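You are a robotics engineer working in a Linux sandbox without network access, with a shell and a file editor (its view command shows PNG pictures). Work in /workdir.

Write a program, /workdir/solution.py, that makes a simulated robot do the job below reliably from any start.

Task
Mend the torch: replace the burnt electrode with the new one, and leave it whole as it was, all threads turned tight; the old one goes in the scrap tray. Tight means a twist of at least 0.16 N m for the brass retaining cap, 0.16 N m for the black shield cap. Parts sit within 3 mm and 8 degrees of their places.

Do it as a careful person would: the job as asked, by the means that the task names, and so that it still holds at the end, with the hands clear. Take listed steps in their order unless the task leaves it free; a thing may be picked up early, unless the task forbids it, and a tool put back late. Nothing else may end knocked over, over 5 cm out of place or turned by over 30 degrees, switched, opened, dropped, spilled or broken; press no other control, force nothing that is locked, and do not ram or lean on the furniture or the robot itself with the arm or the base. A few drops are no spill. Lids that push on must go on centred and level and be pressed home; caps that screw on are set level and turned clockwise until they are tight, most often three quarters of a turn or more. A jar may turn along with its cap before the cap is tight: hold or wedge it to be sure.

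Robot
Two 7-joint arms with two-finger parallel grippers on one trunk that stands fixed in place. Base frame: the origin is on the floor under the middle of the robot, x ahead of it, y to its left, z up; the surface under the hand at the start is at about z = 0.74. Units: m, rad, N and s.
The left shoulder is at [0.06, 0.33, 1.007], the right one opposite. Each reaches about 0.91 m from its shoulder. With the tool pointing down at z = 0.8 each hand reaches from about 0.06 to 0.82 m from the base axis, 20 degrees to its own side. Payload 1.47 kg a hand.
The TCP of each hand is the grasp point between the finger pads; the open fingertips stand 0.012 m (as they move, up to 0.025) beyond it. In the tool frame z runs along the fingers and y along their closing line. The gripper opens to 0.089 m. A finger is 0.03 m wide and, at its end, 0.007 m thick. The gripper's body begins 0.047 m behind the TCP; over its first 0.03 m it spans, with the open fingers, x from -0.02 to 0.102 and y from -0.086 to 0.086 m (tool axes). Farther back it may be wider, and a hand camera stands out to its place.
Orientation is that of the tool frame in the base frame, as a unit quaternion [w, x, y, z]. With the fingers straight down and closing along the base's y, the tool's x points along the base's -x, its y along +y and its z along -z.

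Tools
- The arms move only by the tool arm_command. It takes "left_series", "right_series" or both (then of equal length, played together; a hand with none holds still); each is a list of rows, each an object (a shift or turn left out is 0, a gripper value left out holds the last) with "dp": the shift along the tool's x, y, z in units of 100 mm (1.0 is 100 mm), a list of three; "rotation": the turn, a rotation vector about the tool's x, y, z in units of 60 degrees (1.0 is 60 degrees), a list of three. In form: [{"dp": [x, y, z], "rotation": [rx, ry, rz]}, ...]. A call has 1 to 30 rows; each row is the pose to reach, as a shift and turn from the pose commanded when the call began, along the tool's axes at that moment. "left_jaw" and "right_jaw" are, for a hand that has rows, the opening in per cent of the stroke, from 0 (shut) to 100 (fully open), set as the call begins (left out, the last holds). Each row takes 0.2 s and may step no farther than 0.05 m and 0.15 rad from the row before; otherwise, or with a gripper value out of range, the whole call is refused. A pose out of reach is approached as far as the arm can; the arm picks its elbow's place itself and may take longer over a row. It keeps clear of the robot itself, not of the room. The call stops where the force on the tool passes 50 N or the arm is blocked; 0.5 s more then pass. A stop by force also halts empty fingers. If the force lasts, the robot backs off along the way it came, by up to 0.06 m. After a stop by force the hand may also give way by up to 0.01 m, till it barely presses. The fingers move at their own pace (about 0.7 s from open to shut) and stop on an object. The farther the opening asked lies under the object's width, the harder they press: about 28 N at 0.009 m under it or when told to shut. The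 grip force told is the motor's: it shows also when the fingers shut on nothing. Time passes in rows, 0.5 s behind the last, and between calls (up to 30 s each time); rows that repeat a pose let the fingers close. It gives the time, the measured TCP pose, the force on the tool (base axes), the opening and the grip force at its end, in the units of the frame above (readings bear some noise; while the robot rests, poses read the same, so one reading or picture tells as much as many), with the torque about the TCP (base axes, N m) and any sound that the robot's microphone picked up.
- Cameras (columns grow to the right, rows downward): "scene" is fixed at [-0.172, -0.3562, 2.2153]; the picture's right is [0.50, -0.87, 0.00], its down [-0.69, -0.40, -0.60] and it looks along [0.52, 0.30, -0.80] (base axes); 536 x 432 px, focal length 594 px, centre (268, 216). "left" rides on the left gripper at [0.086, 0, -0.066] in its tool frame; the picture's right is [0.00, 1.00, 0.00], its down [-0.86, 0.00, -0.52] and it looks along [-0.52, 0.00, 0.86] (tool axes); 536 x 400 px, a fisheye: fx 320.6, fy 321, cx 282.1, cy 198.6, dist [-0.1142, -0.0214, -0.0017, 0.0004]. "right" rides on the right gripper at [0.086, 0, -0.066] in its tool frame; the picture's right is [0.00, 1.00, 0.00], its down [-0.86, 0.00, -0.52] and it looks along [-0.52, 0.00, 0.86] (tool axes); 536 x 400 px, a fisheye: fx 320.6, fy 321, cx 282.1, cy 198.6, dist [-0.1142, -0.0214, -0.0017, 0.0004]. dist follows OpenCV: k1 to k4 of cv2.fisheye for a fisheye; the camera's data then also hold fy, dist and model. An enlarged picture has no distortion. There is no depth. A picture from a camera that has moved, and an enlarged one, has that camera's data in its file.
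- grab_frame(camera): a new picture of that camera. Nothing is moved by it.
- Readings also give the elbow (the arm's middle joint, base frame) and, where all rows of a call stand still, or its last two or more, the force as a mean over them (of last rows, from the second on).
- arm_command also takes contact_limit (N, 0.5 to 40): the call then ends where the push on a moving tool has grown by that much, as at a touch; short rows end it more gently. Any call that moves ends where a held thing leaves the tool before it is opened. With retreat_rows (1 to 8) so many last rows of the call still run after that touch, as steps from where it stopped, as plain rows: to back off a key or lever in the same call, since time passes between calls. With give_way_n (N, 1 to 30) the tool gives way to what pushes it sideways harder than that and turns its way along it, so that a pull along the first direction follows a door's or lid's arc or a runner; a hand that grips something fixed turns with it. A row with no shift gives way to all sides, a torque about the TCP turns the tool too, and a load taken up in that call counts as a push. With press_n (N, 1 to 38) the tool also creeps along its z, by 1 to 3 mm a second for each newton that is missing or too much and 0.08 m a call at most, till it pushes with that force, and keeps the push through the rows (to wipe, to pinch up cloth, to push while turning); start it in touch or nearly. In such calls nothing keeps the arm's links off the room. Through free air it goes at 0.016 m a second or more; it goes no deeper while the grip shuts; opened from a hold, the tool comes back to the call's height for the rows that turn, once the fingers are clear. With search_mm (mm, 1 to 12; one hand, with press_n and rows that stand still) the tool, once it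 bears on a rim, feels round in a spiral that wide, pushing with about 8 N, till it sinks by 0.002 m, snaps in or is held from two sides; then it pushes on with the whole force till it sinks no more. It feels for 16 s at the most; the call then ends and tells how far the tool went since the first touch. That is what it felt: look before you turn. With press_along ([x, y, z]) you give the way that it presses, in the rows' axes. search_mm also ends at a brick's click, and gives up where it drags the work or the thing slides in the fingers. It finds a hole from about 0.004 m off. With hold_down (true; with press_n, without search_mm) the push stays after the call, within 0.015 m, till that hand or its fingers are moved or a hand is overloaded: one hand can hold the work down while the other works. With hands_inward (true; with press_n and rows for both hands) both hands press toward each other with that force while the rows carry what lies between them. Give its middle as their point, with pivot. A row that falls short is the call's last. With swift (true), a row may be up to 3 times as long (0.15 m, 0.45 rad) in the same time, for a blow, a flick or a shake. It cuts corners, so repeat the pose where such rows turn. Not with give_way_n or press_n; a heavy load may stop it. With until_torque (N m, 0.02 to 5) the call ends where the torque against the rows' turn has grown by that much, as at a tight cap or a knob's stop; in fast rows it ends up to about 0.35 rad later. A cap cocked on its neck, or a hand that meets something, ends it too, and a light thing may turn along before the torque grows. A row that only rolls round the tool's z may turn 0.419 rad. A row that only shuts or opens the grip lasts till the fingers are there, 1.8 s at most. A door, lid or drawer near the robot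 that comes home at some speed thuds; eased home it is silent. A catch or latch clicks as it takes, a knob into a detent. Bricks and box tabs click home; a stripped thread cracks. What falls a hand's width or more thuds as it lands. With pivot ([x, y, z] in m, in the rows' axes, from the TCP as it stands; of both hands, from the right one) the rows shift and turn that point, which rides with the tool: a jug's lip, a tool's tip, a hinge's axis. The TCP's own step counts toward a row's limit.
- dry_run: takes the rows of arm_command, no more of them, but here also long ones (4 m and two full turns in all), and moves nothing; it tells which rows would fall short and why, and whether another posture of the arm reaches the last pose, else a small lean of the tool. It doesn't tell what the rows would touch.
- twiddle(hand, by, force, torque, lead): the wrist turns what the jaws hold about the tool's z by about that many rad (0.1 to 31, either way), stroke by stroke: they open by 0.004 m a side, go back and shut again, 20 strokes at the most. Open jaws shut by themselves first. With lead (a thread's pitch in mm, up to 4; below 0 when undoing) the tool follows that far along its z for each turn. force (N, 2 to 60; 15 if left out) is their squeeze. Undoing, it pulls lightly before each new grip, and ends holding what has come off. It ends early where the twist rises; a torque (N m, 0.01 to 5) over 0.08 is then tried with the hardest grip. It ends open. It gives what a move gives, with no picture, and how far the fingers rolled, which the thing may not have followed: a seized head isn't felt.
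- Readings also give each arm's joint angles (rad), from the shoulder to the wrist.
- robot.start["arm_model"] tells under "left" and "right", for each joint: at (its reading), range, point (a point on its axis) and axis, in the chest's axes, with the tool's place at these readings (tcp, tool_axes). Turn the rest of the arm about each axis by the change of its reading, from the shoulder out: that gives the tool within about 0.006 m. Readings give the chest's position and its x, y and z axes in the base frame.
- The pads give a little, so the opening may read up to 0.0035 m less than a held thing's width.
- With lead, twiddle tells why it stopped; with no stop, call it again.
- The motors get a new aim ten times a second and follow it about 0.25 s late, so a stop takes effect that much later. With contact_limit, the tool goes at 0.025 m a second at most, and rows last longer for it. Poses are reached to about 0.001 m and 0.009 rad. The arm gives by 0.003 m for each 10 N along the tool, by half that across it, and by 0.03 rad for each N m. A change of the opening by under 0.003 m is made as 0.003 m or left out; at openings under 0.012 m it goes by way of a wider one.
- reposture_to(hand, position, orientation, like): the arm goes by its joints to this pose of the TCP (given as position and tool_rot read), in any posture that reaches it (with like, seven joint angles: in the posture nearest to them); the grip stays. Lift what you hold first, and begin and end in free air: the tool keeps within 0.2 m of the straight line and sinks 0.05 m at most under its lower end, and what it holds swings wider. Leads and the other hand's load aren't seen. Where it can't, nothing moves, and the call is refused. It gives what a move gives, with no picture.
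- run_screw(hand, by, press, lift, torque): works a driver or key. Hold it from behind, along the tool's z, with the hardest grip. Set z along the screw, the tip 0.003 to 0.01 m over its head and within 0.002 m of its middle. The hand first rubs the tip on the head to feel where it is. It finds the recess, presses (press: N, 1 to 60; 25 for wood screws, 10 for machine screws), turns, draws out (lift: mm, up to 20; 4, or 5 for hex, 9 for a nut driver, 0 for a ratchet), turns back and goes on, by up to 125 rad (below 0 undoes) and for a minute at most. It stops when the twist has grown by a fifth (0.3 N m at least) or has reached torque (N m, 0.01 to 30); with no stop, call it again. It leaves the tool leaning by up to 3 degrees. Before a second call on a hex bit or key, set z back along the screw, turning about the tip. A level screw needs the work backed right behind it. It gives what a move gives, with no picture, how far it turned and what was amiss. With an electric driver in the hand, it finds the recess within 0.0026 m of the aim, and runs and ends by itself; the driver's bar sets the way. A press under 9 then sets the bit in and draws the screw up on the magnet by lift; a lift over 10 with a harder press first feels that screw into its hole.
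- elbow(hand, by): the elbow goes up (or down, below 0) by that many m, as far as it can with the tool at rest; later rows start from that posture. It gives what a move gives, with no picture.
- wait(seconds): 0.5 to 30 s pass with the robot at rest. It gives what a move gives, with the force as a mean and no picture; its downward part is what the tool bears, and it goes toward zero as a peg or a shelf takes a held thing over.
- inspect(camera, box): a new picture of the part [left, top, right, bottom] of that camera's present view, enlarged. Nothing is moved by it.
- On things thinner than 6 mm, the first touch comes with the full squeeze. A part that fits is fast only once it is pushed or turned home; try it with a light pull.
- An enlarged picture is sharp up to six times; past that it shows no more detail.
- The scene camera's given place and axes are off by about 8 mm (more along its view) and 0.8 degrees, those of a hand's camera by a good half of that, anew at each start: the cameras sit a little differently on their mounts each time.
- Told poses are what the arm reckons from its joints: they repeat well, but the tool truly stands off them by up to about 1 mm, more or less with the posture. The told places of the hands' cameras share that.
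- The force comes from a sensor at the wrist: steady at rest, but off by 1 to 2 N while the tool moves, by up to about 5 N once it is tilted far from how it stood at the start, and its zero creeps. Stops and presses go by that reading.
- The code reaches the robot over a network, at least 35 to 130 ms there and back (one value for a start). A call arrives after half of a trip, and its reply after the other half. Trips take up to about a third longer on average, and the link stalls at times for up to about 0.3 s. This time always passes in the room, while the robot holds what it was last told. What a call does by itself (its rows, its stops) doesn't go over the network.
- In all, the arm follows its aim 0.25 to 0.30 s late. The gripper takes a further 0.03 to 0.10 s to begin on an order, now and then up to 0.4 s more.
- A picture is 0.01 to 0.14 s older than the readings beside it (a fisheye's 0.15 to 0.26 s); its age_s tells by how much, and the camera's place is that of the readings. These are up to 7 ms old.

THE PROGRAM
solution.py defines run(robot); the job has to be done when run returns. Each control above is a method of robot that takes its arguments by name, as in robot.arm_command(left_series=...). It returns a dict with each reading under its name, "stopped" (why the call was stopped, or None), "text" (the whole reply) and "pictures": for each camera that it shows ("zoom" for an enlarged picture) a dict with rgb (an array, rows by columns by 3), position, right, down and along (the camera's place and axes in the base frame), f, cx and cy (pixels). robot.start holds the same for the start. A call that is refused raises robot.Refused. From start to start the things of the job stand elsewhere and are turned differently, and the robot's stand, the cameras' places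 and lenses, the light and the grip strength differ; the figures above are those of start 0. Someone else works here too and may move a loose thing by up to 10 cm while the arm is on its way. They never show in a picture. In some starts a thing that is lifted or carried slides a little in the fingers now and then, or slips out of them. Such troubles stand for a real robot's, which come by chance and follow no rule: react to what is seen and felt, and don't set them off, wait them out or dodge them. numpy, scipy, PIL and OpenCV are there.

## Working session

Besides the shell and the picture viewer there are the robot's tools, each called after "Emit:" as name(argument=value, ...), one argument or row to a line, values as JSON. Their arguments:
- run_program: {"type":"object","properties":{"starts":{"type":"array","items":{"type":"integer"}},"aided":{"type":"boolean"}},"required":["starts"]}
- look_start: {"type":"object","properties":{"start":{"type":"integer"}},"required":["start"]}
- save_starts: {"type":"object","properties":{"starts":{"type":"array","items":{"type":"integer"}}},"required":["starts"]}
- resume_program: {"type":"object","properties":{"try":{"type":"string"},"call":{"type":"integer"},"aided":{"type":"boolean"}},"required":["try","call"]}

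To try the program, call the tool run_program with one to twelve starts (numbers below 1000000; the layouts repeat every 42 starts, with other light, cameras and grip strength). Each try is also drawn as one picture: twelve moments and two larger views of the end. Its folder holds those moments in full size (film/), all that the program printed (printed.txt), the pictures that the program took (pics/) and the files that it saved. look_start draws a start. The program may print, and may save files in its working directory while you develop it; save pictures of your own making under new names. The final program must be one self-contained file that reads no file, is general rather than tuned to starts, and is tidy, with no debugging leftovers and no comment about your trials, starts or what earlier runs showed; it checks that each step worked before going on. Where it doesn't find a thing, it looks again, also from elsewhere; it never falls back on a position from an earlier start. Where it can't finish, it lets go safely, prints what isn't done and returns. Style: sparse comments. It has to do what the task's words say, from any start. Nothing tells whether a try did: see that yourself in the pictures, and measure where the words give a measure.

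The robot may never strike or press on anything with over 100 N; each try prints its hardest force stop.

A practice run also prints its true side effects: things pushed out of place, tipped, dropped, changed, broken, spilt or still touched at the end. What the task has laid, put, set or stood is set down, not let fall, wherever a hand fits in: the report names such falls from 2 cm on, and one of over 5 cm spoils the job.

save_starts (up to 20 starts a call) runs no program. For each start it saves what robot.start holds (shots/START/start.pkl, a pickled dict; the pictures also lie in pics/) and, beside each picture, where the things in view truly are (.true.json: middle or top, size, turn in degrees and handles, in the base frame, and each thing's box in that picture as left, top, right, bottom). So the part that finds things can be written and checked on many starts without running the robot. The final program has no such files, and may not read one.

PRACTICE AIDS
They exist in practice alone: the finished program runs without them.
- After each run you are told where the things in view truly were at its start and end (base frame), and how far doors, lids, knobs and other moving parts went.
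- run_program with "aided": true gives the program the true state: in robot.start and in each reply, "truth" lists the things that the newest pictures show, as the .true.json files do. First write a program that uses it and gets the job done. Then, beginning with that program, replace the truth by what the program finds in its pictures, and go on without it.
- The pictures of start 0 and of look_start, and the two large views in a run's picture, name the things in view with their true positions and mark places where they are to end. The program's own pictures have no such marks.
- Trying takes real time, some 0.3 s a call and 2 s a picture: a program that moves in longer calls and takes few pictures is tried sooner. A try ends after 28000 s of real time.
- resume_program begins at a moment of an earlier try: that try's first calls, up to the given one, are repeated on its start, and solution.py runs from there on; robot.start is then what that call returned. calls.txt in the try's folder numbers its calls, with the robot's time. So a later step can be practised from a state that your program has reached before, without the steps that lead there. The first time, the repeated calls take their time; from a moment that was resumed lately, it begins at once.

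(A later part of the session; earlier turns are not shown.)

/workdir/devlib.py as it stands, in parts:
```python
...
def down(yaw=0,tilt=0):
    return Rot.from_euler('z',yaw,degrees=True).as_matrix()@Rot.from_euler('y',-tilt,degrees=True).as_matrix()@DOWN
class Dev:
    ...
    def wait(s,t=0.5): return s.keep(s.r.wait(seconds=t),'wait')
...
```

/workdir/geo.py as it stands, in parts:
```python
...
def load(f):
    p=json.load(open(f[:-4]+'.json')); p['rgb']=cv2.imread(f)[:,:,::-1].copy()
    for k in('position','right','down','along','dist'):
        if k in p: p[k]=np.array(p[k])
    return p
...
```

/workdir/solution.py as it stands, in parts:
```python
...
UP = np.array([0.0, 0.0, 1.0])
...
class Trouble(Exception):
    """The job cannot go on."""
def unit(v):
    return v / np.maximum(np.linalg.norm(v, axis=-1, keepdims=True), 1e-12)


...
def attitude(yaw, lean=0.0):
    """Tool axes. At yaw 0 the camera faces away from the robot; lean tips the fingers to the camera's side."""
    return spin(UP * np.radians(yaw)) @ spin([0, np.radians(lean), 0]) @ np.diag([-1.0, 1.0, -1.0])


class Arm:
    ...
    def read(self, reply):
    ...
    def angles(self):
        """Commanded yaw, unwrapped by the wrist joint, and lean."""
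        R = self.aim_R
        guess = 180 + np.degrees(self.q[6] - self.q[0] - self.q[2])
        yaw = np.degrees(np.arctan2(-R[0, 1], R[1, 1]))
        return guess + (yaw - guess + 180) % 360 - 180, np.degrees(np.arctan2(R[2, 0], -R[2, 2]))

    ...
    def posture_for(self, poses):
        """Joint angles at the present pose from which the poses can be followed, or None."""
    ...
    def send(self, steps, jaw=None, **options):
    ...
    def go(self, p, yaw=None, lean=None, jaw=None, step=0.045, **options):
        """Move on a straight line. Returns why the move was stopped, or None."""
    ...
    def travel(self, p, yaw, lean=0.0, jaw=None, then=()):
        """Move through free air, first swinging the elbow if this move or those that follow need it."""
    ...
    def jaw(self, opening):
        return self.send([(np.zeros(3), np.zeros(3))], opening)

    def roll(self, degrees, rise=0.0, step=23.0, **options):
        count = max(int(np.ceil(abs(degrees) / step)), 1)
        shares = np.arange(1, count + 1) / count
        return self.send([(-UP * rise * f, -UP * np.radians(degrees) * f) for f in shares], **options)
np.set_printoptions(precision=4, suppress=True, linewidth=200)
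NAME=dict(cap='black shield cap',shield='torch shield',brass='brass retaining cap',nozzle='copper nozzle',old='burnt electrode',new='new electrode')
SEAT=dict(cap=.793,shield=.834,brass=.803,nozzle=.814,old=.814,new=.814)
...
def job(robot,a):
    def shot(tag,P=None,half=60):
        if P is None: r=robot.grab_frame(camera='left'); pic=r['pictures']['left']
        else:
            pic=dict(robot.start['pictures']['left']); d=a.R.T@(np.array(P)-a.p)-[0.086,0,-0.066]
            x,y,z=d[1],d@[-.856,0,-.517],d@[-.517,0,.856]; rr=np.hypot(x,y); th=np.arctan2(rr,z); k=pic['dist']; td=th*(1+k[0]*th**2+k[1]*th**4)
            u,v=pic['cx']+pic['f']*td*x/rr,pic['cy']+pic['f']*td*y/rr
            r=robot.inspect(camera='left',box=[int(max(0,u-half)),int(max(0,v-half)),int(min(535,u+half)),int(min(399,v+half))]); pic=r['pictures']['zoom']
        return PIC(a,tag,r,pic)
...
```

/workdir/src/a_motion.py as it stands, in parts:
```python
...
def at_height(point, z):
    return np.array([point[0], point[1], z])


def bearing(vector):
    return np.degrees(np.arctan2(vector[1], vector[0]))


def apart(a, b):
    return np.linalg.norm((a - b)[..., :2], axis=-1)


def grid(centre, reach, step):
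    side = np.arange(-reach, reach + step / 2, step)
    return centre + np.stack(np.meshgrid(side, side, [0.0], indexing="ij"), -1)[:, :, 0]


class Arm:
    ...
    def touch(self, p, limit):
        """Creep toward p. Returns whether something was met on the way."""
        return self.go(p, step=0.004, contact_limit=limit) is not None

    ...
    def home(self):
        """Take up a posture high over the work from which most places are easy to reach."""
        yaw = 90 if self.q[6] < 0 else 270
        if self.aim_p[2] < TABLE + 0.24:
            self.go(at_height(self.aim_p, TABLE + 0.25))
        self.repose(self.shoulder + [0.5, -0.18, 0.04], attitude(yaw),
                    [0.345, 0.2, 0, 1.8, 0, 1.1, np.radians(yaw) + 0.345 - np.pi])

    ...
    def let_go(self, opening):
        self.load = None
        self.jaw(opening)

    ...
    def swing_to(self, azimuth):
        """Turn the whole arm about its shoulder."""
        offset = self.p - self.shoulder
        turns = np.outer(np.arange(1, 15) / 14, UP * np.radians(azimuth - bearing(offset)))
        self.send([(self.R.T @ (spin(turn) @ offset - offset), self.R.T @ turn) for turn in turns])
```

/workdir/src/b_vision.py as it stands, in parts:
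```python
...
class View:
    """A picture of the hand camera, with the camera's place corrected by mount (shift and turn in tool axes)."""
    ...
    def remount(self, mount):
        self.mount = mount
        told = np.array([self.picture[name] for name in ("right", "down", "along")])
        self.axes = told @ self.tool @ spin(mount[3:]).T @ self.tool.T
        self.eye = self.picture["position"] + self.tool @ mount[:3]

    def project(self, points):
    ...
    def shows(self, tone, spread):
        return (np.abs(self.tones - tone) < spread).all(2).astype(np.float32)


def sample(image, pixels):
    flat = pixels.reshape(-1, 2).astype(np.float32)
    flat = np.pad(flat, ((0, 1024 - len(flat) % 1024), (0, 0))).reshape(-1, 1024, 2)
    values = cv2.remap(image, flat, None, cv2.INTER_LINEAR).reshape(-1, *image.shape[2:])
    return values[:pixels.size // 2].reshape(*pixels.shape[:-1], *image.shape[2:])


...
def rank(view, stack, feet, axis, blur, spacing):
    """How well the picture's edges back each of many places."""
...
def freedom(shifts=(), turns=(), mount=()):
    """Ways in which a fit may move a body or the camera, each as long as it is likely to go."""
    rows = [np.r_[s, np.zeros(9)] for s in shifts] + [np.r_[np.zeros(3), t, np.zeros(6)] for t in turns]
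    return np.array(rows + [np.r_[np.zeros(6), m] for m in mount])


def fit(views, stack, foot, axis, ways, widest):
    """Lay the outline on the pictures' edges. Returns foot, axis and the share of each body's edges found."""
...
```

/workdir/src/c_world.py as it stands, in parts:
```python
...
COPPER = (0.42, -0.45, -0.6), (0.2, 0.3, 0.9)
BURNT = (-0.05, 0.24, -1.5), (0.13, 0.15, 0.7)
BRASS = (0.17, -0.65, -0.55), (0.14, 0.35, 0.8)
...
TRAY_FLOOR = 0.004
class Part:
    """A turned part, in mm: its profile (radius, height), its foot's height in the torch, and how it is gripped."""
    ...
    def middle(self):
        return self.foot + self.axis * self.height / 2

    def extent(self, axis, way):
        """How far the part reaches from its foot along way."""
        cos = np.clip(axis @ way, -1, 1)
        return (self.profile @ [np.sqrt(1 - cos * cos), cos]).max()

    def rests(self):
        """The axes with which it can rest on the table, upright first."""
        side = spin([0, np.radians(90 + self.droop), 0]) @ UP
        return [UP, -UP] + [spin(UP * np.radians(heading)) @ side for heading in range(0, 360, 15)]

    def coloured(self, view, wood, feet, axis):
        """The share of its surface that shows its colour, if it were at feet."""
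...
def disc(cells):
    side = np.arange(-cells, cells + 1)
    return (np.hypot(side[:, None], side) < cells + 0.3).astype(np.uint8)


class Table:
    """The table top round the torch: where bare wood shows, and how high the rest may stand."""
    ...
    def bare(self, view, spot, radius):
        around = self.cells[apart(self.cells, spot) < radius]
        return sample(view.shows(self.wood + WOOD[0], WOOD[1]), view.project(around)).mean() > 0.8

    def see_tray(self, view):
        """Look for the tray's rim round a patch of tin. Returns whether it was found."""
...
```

```bash
cd /workdir && cat > src/d_job.py <<'E'
from c_world import *  # DEV

TIGHT = 0.26
LEAN_LIMITS = -28, 58


class Eyes:
    """Keeps track of the torch, the tray and the parts."""

    def __init__(self, robot, arm):
        self.robot, self.arm = robot, arm
        self.mount, self.wide, self.table = np.zeros(6), None, None
        electrode = [(6, 0), (6, 31.8), (4.2, 36), (1.1, 36)]
        self.body = Part("torch", [(33, 8), (33, 28), (24, 28), (24, 52), (20, 52), (20, 61), (19, 62.3), (12.8, 62.3),
                                   (12.8, 73), (12, 74), (9.55, 74), (9.55, 81.2), (6.4, 81.2)])
        self.old = Part("burnt electrode", electrode, 74, 39, 12, BURNT)
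        self.new = Part("new electrode", electrode, 74, 39, 12, COPPER)
        self.nozzle = Part("nozzle", [(10, 0), (12.5, 0), (12.5, 16), (9.8, 16), (9.8, 37), (4, 46), (0.7, 46)],
                           74, 44, 19.6, COPPER, droop=7)
        self.brass = Part("brass retaining cap", [(12.7, 0), (16.85, 0), (16.85, 31), (10.2, 31)],
                          63, 31, 33.7, BRASS, threaded=True)
        self.shield = Part("shield", [(10.3, 0), (16.5, 0), (16.5, 9), (13.2, 9), (13.2, 19), (6.5, 31), (2.4, 31)],
                           94, 27, 33, STEEL, droop=18)
        self.cap = Part("black shield cap", [(20, 0), (24, 0), (24, 34), (22.2, 47), (19, 54), (13.6, 54)],
                        53, 33, 48, BLACK, threaded=True)
        self.built_in = [self.body, self.old, self.nozzle, self.brass, self.shield, self.cap]

    def seat(self, part):
        return self.table.torch + UP * part.seat

    def others(self, part):
        return [other for other in self.built_in + [self.new] if other is not part and other.foot is not None]

    def look(self):
        self.wide = View(self.robot.grab_frame(camera="left")["pictures"]["left"], self.arm, self.mount)
        PIC(self.arm, self.wide)  # DEV
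        return self.wide

    def zoom(self, point, radius):
        lens = self.wide
        point = lens.tcp + lens.tool @ self.arm.R.T @ (point - self.arm.p)
        half = np.clip(radius * lens.picture["f"] / np.linalg.norm(point - lens.eye), 45, 110)
        pixel = np.clip(lens.project(point), 0, lens.size - 1)
        corners = np.clip([pixel - half, pixel + half], 0, lens.size - 1).astype(int).ravel().tolist()
        view = View(self.robot.inspect(camera="left", box=corners)["pictures"]["zoom"], self.arm, self.mount)
        PIC(self.arm, view)  # DEV
        return view

    def lookouts(self, *points):
        """Pictures straight down on the points, each from the first side that the arm reaches."""
        for point, yaws in points:
            offset = at_height(point - self.arm.shoulder, 0)
            point = self.arm.shoulder + unit(offset) * min(np.linalg.norm(offset), 0.75)
            point[1] = min(point[1], self.arm.wall - 0.2)
            self.arm.rise()
            for yaw in yaws:
                tcp = at_height(point - 0.06 * attitude(yaw)[:, 0], TABLE + 0.24)
                if self.arm.posture_for((tcp, yaw, 20)) is not None:
                    self.arm.travel(tcp, yaw, 20, jaw=0)
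                    yield self.look()
                    break

    def sweep(self, near):
        """Pictures round a place, and then of all the work area."""
        torch = self.table.torch
        return self.lookouts((near, (180, 90)), (near, (90, 270)), (torch + [-0.1, 0.08, 0], (270, 180)),
                             (torch + [-0.1, -0.16, 0], (90, 180)), (torch + [0.08, -0.16, 0], (180, 90)),
                             (torch + [0.08, 0.1, 0], (180, 270)), (torch + [-0.2, 0, 0], (90, 270)))

    def survey(self):
        arm, views, votes = self.arm, [], 0
        stack = [part.profile + [0, part.seat] for part in (self.body, self.shield, self.cap)]
        ahead = at_height(arm.shoulder + [0.55, -0.18, 0], TABLE)
        feet = grid(ahead, 0.27, 0.005)
        views.append(self.look())
        for view in self.lookouts(*[(ahead + [x, y, 0], (180, 90)) for x, y in ((0, 0), (0, -0.15), (-0.15, 0))]):
            views.append(view)
            votes = sum(cv2.dilate(rank(view, stack, feet.reshape(-1, 3), UP, 1.5, 0.006).reshape(feet.shape[:2]), disc(1))
                        for view in views)
            torch = feet.reshape(-1, 3)[votes.argmax()]
            SAY("torch", torch, votes.max(), votes[apart(feet, torch) > 0.04].max())  # DEV
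            if votes.max() > 1.4 * votes[apart(feet, torch) > 0.04].max():
                break
        else:
            raise Trouble("the torch was not found")
        arm.wall = Table(torch, views).wall
        views += self.lookouts((torch + [0.1, -0.18, 0], (170, 90)), (torch + [-0.08, -0.17, 0], (90, 180)))
        torch = self.calibrate(torch, stack, views)
        for view in views:
            view.remount(self.mount)
        self.table = Table(torch, views)
        for part in self.built_in:
            part.foot, part.in_torch = self.seat(part), True
        if not any(map(self.table.see_tray, views)):
            self.find_tray(torch)
        guesses = [guess for view in views for guess in self.guesses(self.new, view, [UP])]
        self.find(self.new, max(guesses, key=lambda guess: guess[0])[1] if guesses else torch)
        self.table.blocked &= apart(self.table.cells, self.new.middle()) > 0.022

    def calibrate(self, torch, stack, views):
        """Looking at the torch from all round tells both its axis and how the camera sits on the hand."""
        ways = freedom(np.eye(3)[:2] * 0.005, mount=np.diag([0.003, 0.003, 0.003, 0.004, 0.004, 0.0015]))
        for yaws in ((45, 135, 225, 315), (290, 210, 130, 50), (70, 150, 230, 310)):
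            zooms = []
            for far, yaw in zip((0, 1, 0, 1), yaws):
                self.arm.travel(torch + UP * (0.165 + 0.03 * far) + attitude(yaw)[:, 1] * 0.02 * far, yaw, jaw=0.04)
                views.append(self.look())
                zooms.append(self.zoom(torch + UP * 0.07, 0.06))
            start = torch
            torch, _, found = fit(zooms, stack, torch, UP, ways, 40)
            SAY("calibrated", torch, found, zooms[0].mount)  # DEV
            if found.min() > 0.5:
                self.mount = zooms[0].mount
                return torch
            torch = start
        raise Trouble("the torch could not be measured")

    def match(self, view, part, feet, axis, ways):
        """The best fit of the part that starts from one of the feet: how sure it is, its foot and its axis."""
        foot = feet[rank(view, [part.profile], feet, axis, 3, 0.002).argmax()]
        foot, axis, found = fit([view], [part.profile], foot, axis, ways, 5 if abs(axis[2]) > 0.9 else 20)
        colour = part.coloured(view, self.table.wood, foot, axis)
        SAY("  match", part.name, foot, axis, found, colour)  # DEV
        return found[0] * min(1, 0.3 + 1.5 * colour), foot, axis

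    def match_loose(self, view, part, foot, axis):
        turns = [] if abs(axis[2]) > 0.9 else [UP * 0.1, np.cross(UP, axis) * 0.03]
        feet = grid(foot, 0.007, 0.0007).reshape(-1, 3)
        return self.match(view, part, feet, axis, freedom(np.eye(3)[:2] * 0.002, turns))

    def match_height(self, part, foot, axis, heights):
        view = self.zoom(foot + axis * part.height / 2 + UP * np.mean(heights) / 2, part.height / 2 + 0.016)
        feet = foot + np.arange(*heights, 0.0005)[:, None] * UP
        return self.match(view, part, feet, axis, freedom(np.diag([0.0004, 0.0004, 0.002])))

    def sight(self, part):
        """Measure a loose part at its known place. Returns whether it is still there."""
        view = self.zoom(part.middle(), part.height / 2 + 0.016)
        sure, foot, axis = self.match_loose(view, part, part.foot, part.axis)
        if sure > 0.35:
            part.foot, part.axis = foot, axis
        return sure > 0.35

    def on_torch(self, part):
        """Whether the part stands on the torch; its foot is then measured."""
        sure, foot, _ = self.match_height(part, self.seat(part), UP, (-0.002, 0.03))
        if sure > 0.33:
            part.foot, part.axis = at_height(self.table.torch, foot[2]), UP
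        part.in_torch = sure > 0.33
        return part.in_torch

    def guesses(self, part, view, axes):
        """For each axis, the likeliest places of the part in a wide picture."""
        heights = self.table.heights(self.others(part))
        floors = self.table.cells + UP * (heights * (heights < 0.01))[..., None]
        shown = sample(view.shows(self.table.wood + part.tone[0], part.tone[1]), view.project(floors + UP * 0.008))
        floors = floors[(cv2.erode(heights, disc(4)) < 0.01) & (cv2.dilate(shown, disc(4)) > 0.5)]
        floors = np.vstack([floors, floors + [CELL / 2, CELL / 2, 0]])
        for axis in axes:
            feet = floors + at_height(-axis * part.height / 2, part.extent(axis, -UP))
            colour = part.coloured(view, self.table.wood, feet, axis)
            feet, colour = feet[colour > 0.3], colour[colour > 0.3]
            scores = rank(view, [part.profile], feet, axis, 1.2, 0.003) * (0.5 + 0.5 * colour)
            for _ in range(3):
                if scores.max(initial=0) > 0.12:
                    yield scores.max(), feet[scores.argmax()], axis
                    scores[apart(feet, feet[scores.argmax()]) < 0.03] = 0

    def search(self, part, view, axes, enough):
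        """Check the likeliest places in a wide picture by enlarged ones."""
        guesses = sorted(self.guesses(part, view, axes), key=lambda guess: -guess[0])
        for _ in range(3):
            if not guesses:
                break
            middles = np.array([foot + axis * part.height / 2 for _, foot, axis in guesses])
            near = apart(middles, middles[0]) < 0.03
            close_up = self.zoom(middles[0], part.height / 2 + 0.025)
            fits = [self.match_loose(close_up, part, *guesses[i][1:]) for i in np.flatnonzero(near)[:8]]
            sure, foot, axis = max(fits, key=lambda found: found[0])
            if sure > enough:
                part.foot, part.axis = foot, axis
                return True
            guesses = [guess for guess, done in zip(guesses, near) if not done]
        return False

    def find(self, part, near):
        """Look for a part that is not where it was thought to be."""
        SAY("find", part.name, near)  # DEV
        part.foot, part.in_torch = None, False
        if apart(self.arm.p, self.table.torch) < 0.03:
            self.arm.rise()
            if self.on_torch(part):
                return
        for view in self.sweep(near):
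            if self.search(part, view, [UP], 0.55) or self.search(part, view, part.rests(), 0.45):
                SAY("found", part.name, part.foot, part.axis)  # DEV
                return
        self.arm.travel(at_height(self.table.torch, TRAVEL), 180, jaw=part.opening)
        if not self.on_torch(part):
            raise Trouble(f"the {part.name} was not found")

    def find_tray(self, near):
        if not any(map(self.table.see_tray, self.sweep(near))):
            raise Trouble("the scrap tray was not found")


class Job:
    def __init__(self, robot):
        self.robot, self.arm = robot, Arm(robot, "left")
        self.eyes = eyes = Eyes(robot, self.arm)
        self.held_foot, self.held_axis = None, None
        outer = [eyes.cap, eyes.shield, eyes.brass, eyes.nozzle]
        self.steps = ([("take off", part, self.park) for part in outer] + [("scrap", eyes.old, self.scrap)]
                      + [("fit", part, self.fit_on) for part in [eyes.new] + outer[::-1]])

    def mend(self):
        Arm(self.robot, "right").swing_to(-35)
        self.arm.home()
        self.arm.jaw(0)
        self.eyes.survey()
        while self.steps:
            self.handle(*self.steps[0][1:])
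            del self.steps[0]
        self.arm.home()

    def handle(self, part, deliver):
        """Get hold of the part and deliver it, anew after each mishap."""
        for _ in range(10):
            try:
                SAY("HANDLE", part.name, deliver.__name__, part.in_torch)  # DEV
                if (self.take(part) if part.in_torch else self.pick(part)) and deliver(part):
                    return
            except Dropped as mishap:
                print(f"Looking for it again: {mishap}.")
                self.robot.wait(seconds=2)
                self.eyes.find(part, self.arm.p)
        raise Trouble(f"the {part.name} could not be put in its place")

    def choose(self, poses, part):
        """Which of the poses to go down to: the first in reach, with as much room as there is."""
        arm = self.arm
        rooms = self.eyes.table.rooms(poses, part.opening, self.eyes.others(part))
        arm.rise()
        for afresh in (False, True):
            if afresh:
                arm.home()
            for i in np.argsort(-rooms, kind="stable")[:(rooms >= 0).sum()]:
                tcp, yaw, lean = poses[i]
                if np.linalg.norm(tcp - 0.27 * attitude(yaw, lean)[:, 2] - arm.shoulder) < 0.71:
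                    if arm.posture_for((at_height(tcp, TRAVEL), yaw, lean), poses[i]) is not None:
                        SAY("choose", poses[i], rooms[i], afresh)  # DEV
                        return i
        raise Trouble(f"there is no room for the hand with the {part.name}")

    def hover(self, pose, jaw=None):
        self.arm.travel(at_height(pose[0], TRAVEL), *pose[1:], jaw=jaw, then=[pose])

    def stances(self, point):
        """Yaws and leans for a place, the handiest first. Leaning lengthens the reach."""
        outward = 180 + bearing(point - self.arm.shoulder)
        return ([(yaw, 0) for yaw in sorted(range(30, 331, 15), key=lambda yaw: abs(yaw - 90))]
                + [(outward + side, lean) for lean in (20, 30, 40, 50, 56) for side in (0, -20, 20, -40, 40)])

    @staticmethod
    def grasp(part, yaw, lean):
        """The hand's pose for a loose part. For a lying one, yaw counts from its top end."""
        if abs(part.axis[2]) < 0.9:
            yaw = (yaw + 180 + bearing(part.axis)) % 360
        lowest = 0.0015 + attitude(yaw, lean)[2] @ [-0.015 * np.sign(attitude(yaw, lean)[2, 0]), 0, -0.025] * 1
        lowest = 0.0015 + 0.025 * np.cos(np.radians(lean)) + 0.015 * abs(np.sin(np.radians(lean)))
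        if part.axis[2] > 0.9:
            return part.foot + UP * max(part.grip, lowest), yaw, lean
        side = attitude(yaw)[:, 0]
        if lean < 0:
            # Stood up by leaning over, the part has to reach beyond the fingers.
            tcp = part.foot + side * (0.028 - part.extent(part.axis, -side))
        else:
            tcp = part.foot + part.axis * 0.4 * part.height - side * 0.025 * np.sin(np.radians(lean))
        return at_height(tcp, part.foot[2] - part.extent(part.axis, -UP) + lowest), yaw, lean

    def close_on(self, part):
        arm = self.arm
        arm.jaw(0)
        low, high = (part.width - 0.004, part.width + 0.003) if part.axis[2] > 0.9 else (0.008, part.opening - 0.01)
        if not low < arm.width < high:
            SAY("bad width", arm.width)  # DEV
            arm.jaw(part.opening)
            return False
        self.held_foot, self.held_axis = (arm.R.T @ v * [1, 0, 1] for v in (part.foot - arm.p, part.axis))
        arm.load, part.in_torch = part, False
        return True

    def pick(self, part):
        """Pick up a loose part, looking at it again at each stage of the way down."""
        arm, eyes = self.arm, self.eyes
        if part.axis[2] > 0.9:
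            stances = self.stances(part.foot)
        elif part.axis[2] < -0.9:
            stances = [(yaw, lean or LEAN_LIMITS[0]) for yaw, lean in self.stances(part.foot)]
        else:
            stances = [(0, LEAN_LIMITS[0])] + [(yaw, lean) for lean in (0, 25, 45) for yaw in (0, 180)]
        stance = stances[self.choose([self.grasp(part, *stance) for stance in stances], part)]
        self.hover(self.grasp(part, *stance), part.opening)
        if eyes.sight(part):
            tcp, yaw, _ = self.grasp(part, *stance)
            arm.go(at_height(tcp, part.foot[2] + part.extent(part.axis, UP) + 0.042), yaw)
            if eyes.sight(part):
                tcp, yaw, _ = self.grasp(part, *stance)
                arm.go(at_height(tcp, arm.aim_p[2]), yaw)
                if not arm.touch(tcp, 6) and not arm.go(tcp) and eyes.sight(part):
                    arm.go(self.grasp(part, *stance)[0])
                    if self.close_on(part):
                        return True
        eyes.find(part, part.foot)
        return False

    def take(self, part):
        """Take the uppermost part off the torch."""
        arm, eyes = self.arm, self.eyes
        yaw = 20 if part.threaded else 90
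        self.hover((eyes.seat(part) + UP * part.grip, yaw, 0), part.opening)
        if eyes.on_torch(part):
            if part.foot[2] < eyes.seat(part)[2] + 0.002:
                part.foot = eyes.seat(part)
            tcp = part.foot + UP * part.grip
            if not arm.touch(tcp, 6) and not arm.go(tcp) and self.close_on(part):
                if part.threaded:
                    self.unscrew(part, tcp)
                return True
        eyes.find(part, eyes.table.torch)
        return False

    def unscrew(self, part, tcp):
        arm, rise = self.arm, 0.00125
        for _ in range(10):
            if not arm.touch(tcp + UP * 0.005, 5):
                return
            arm.go(tcp)
            arm.roll(300, rise)
            tcp = tcp + UP * rise
            arm.let_go(part.opening)
            arm.roll(-300)
            arm.go(tcp, 20, 0)
            arm.jaw(0)
            arm.load = part
        arm.let_go(part.opening)
        raise Trouble(f"the {part.name} does not come off")

    def foot_now(self):
        return self.arm.p + self.arm.R @ self.held_foot

    def reached(self, part, foot, slack):
        """Whether the held part is down at foot. If it seems not, it may have slid in the fingers."""
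        arm = self.arm
        if self.foot_now()[2] > foot[2] + slack:
            sure, seen, _ = self.eyes.match_height(part, self.foot_now(), arm.R @ self.held_axis, (-0.02, 0.003))
            if sure > 0.25:
                self.held_foot = arm.R.T @ (at_height(self.foot_now(), seen[2]) - arm.p)
        SAY("gap", part.name, self.foot_now()[2] - foot[2], arm.force)  # DEV
        return self.foot_now()[2] < foot[2] + slack

    def lower(self, part, foot, slack):
        """Let the held part down until it bears. Returns whether it got to foot."""
        tcp = foot - self.arm.aim_R @ self.held_foot
        return any(self.arm.touch(tcp - UP * 0.015, limit) and self.reached(part, foot, slack) for limit in (4, 7))

    def resting(self, part, floor, yaw, lean):
        """The hand's pose that rests the held part's middle over a point of the floor."""
        R = attitude(yaw, lean)
        axis = R @ self.held_axis
        return floor + at_height(-axis * part.height / 2, part.extent(axis, -UP)) - R @ self.held_foot, yaw, lean

    def set_down(self, part, tcp, axis):
        """Set the held part down where the hand stands over, and see how it came to rest."""
        arm = self.arm
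        foot = tcp + arm.aim_R @ self.held_foot
        arm.go(tcp + UP * 0.03, step=0.03)
        if not self.lower(part, foot, 0.006):
            return False
        floor = foot[2] - part.extent(arm.aim_R @ self.held_axis, -UP)
        part.foot, part.axis = at_height(foot, floor + part.extent(axis, -UP)), axis
        arm.let_go(part.opening)
        arm.go(at_height(arm.aim_p, floor + part.height + 0.045), step=0.03)
        if not self.eyes.sight(part):
            self.eyes.find(part, part.foot)
        return True

    def park(self, part):
        """Put the held part on a clear spot: upright if the hand can lean that far, else on its side."""
        eyes, table = self.eyes, self.eyes.table
        pitch = np.degrees(np.arctan2(self.held_axis[0], -self.held_axis[2]))
        side = 90 + part.droop
        leans = [np.clip((pitch - rest + 180) % 360 - 180, *LEAN_LIMITS) for rest in (0, side, -side)]
        misses = [abs((pitch - rest - lean + 180) % 360 - 180) for rest, lean in zip((0, side, -side), leans)]
        steady = misses[0] < 0.55 * np.degrees(np.arctan2(part.radius, part.height / 2))
        rest = 0 if steady else 1 + np.argmin(misses[1:])
        lean = leans[rest]
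        yaw = 90 if abs(lean) < 15 else 180
        axis = attitude(yaw, (0, -side, side)[rest]) @ -UP
        for _ in range(4):
            space = cv2.distanceTransform(np.uint8(table.heights(eyes.others(part)) == 0), cv2.DIST_L2, 5) * CELL
            good = (space > part.radius + 0.035) & (table.cells[..., 1] < self.arm.wall - 0.2)
            if part is not eyes.new and not eyes.new.in_torch:
                good &= apart(table.cells, eyes.new.foot) > 0.09
            spots = table.cells[::3, ::3][good[::3, ::3]]
            spots = spots[np.argsort(apart(spots, table.torch + [-0.11, 0.02, 0]))[:120]]
            poses = [self.resting(part, spot, yaw, lean) for spot in spots]
            best = self.choose(poses, part)
            self.hover(poses[best])
            if lean > 15 or table.bare(eyes.look(), spots[best], part.radius + 0.012):
                if self.set_down(part, poses[best][0], axis):
                    return True
            table.blocked |= apart(table.cells, spots[best]) < 0.02
        raise Trouble(f"no clear spot was found for the {part.name}")

    def scrap(self, part):
        eyes, table = self.eyes, self.eyes.table
        for _ in range(6):
            tray, stances = table.tray, self.stances(table.tray)
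            poses = [self.resting(part, tray + UP * TRAY_FLOOR, *stance) for stance in stances]
            pose = poses[self.choose(poses, part)]
            self.hover(pose)
            if not table.see_tray(eyes.look()):
                eyes.find_tray(tray)
                self.hover(pose)
            if apart(table.tray, tray) < 0.007 and self.set_down(part, pose[0], UP):
                self.arm.rise()
                if not table.see_tray(eyes.look()):
                    eyes.find_tray(tray)
                SAY("tray", table.tray, part.foot)  # DEV
                return apart(part.middle(), table.tray) < 0.035
        raise Trouble("the scrap tray could not be reached")

    def fit_on(self, part):
        arm, eyes = self.arm, self.eyes
        seat, slack = eyes.seat(part), 0.011 if part.threaded else 0.003
        if self.held_axis[2] < -0.999:
            self.hover((seat - attitude(90) @ self.held_foot, 90, 0))
            if self.lower(part, seat, slack) or self.feel_in(part, seat, slack):
                height = self.foot_now()[2]
                arm.let_go(part.opening)
                if part.threaded and not self.screw(part, at_height(seat, height)):
                    part.in_torch = True
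                    return False
                return self.seated(part)
        self.park(part)
        return False

    def feel_in(self, part, seat, slack):
        self.arm.send([(np.zeros(3), np.zeros(3))] * 2, press_n=8, search_mm=5)
        return self.reached(part, seat, slack)

    def seated(self, part):
        """Look from above whether the part is home in the torch."""
        eyes = self.eyes
        for yaw in (90, 180):
            self.arm.travel(at_height(eyes.table.torch, TRAVEL), yaw)
            if eyes.on_torch(part) and part.foot[2] < eyes.seat(part)[2] + 0.002:
                return True
        if not part.in_torch:
            eyes.find(part, eyes.table.torch)
        return False

    def screw(self, part, foot):
        """Run the cap down its thread and, once it is seen to be home, tighten it."""
        arm, seat = self.arm, self.eyes.seat(part)
        tcp = foot + UP * part.grip
        for _ in range(9):
            arm.roll(320 - arm.angles()[0])
            arm.go(tcp, 320, 0)
            arm.jaw(0)
            stop = arm.roll(-300, step=15, press_n=4, until_torque=0.12)
            arm.jaw(part.opening)
            tcp = at_height(seat, max(arm.p[2], seat[2] + part.grip))
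            if stop:
                break
        arm.roll(150 - arm.angles()[0])
        arm.go(seat + UP * part.grip, 150, 0)
        if not self.eyes.on_torch(part) or part.foot[2] > seat[2] + 0.002:
            return False
        idle = arm.torque[2]
        arm.jaw(0)
        for _ in range(40):
            arm.roll(-2)
            if arm.torque[2] - idle > TIGHT:
                break
        twist = arm.torque[2] - idle
        arm.jaw(part.opening)
        print(f"The {part.name} is turned to {twist:.2f} N m.")
        return twist > TIGHT

    def give_up(self, trouble):
        print(f"Stopped: {trouble}. Not done: {', '.join(f'{verb} the {part.name}' for verb, part, _ in self.steps)}.")
        arm = self.arm
        for way_out in (lambda: arm.load and self.park(arm.load), self.put_down_here, arm.rise):
            try:
                way_out()
            except (Trouble, self.robot.Refused) as error:
                print(f"While letting go: {error}.")

    def put_down_here(self):
        if self.arm.load:
            self.arm.touch(at_height(self.arm.aim_p, TABLE), 4)
        self.arm.let_go(max(self.arm.width + 0.015, 0.03))


def run(robot):
    job = Job(robot)
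    WATCH(job)  # DEV
    try:
        job.mend()
        print("The torch is mended.")
    except (Trouble, robot.Refused) as trouble:
        job.give_up(trouble)
    except Exception:  # DEV
        import traceback; traceback.print_exc(file=sys.stdout)  # DEV
    SAVE()  # DEV
E
sed -i '/lowest = 0.0015 + attitude/d' src/d_job.py
cat > src/dev.py <<'E'
import pickle,sys
import numpy as np
np.set_printoptions(precision=4, suppress=True, linewidth=200)
REC=dict(log=[],pics=[],say=[])
def LOG(s,r,kw):
    text=[l for l in r['text'].split('\n') if not l.startswith(('left','right','chest','t:','stopped'))]
    REC['log'].append(dict(t=r['t'],p=s.p,R=s.R,w=s.width,F=s.force,T=s.torque,stop=r['stopped'],held=s.load and s.load.name,q=s.q,elbow=r[s.side+'_elbow'],aim=s.aim_p,kw=kw,text=text))
    x=[t for t in text if 'heard' in t or 'leant' in t]
    if x: SAY('SOUND',x,s.p)
def PIC(arm,view):
    REC['pics'].append(dict(pic=view.picture,p=arm.p,R=arm.R,w=arm.width,mount=view.mount,n=len(REC['log'])))
def SAY(*a):
    line='[c%d p%d] '%(len(REC['log']),len(REC['pics'])-1)+' '.join('%.4g'%x if isinstance(x,float) else str(x) for x in a)
    REC['say'].append(line)
    if a[0] in('find','found','SOUND','bad width'): print(line)
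def WATCH(job): REC['job']=job
def SAVE():
    job=REC.pop('job'); t=job.eyes.table
    if t is not None: REC['table']=dict(t.__dict__)
    pickle.dump(REC,open('data.pkl','wb')); open('say.txt','w').write('\n'.join(REC['say'])+'\n')
    print('t',REC['log'][-1]['t'],'calls',len(REC['log']),'pics',len(REC['pics']),'reposes',sum('like' in l['kw'] for l in REC['log']))
E
cat > build.py <<'E'
import sys,re
mode=sys.argv[1]
src=''.join(open(f'/workdir/src/{n}.py').read() for n in('a_motion','b_vision','c_world','d_job'))
lines=[l for l in src.split('\n') if not re.match(r'from \w+ import \*  # DEV',l)]
if mode=='final':
    out='\n'.join(l for l in lines if not l.endswith('# DEV'))
else:
    out=open('/workdir/src/dev.py').read()+'\n'.join(lines)+''.join(open(f).read() for f in sys.argv[2:])
open('/workdir/solution.py','w').write(out); compile(out,'solution.py','exec'); print(len(out.split('\n')),'lines')
E
python build.py dev
```

```text
1098 lines
```

Emit:
run_program(
  starts=[100],
)

```text
start 100: the program ran to its end; ended at 517 s after 318 calls; force stops 0; side effects: none; picture: runs/023_start100/film.png
truly, at the start (base frame, m): new electrode middle [0.717, 0.25, 0.758], turned 50.0 degrees; torch shield middle [0.7, 0.16, 0.85], turned -90.0 degrees; black shield cap middle [0.7, 0.16, 0.82], turned -90.0 degrees; plasma scrap top [0.61, 0.01, 0.744], turned -116.0 degrees
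truly, at the end (base frame, m): copper nozzle middle [0.7, 0.16, 0.837], turned -89.0 degrees; torch shield middle [0.7, 0.159, 0.85], turned -90.0 degrees; brass retaining cap middle [0.7, 0.16, 0.819], turned 108.0 degrees; black shield cap middle [0.7, 0.16, 0.82], turned 107.0 degrees; burnt electrode middle [0.608, 0.015, 0.762], turned -30.0 degrees; plasma scrap top [0.61, 0.01, 0.744], turned -116.0 degrees; scrap tray middle [0.61, 0.01, 0.752], turned -116.0 degrees; drive roll middle [0.66, -0.088, 0.747], turned -90.0 degrees; drive roll middle [0.74, -0.088, 0.747], turned -90.0 degrees; leaflet middle [0.921, 0.234, 0.873], turned -86.0 degrees; blue wire guide middle [0.655, -0.174, 0.755], turned -90.0 degrees
[c12 p11] find new electrode [0.7154 0.252  0.74  ]
[c14 p16] found new electrode [0.7158 0.251  0.74  ] [0. 0. 1.]
The brass retaining cap is turned to 0.27 N m.
[c211 p51] find black shield cap [0.5874 0.1802 0.74  ]
[c214 p54] found black shield cap [0.5401 0.201  0.74  ] [0. 0. 1.]
The black shield cap is turned to 0.27 N m.
The torch is mended.
t 516.7 calls 258 pics 60 reposes 5
```

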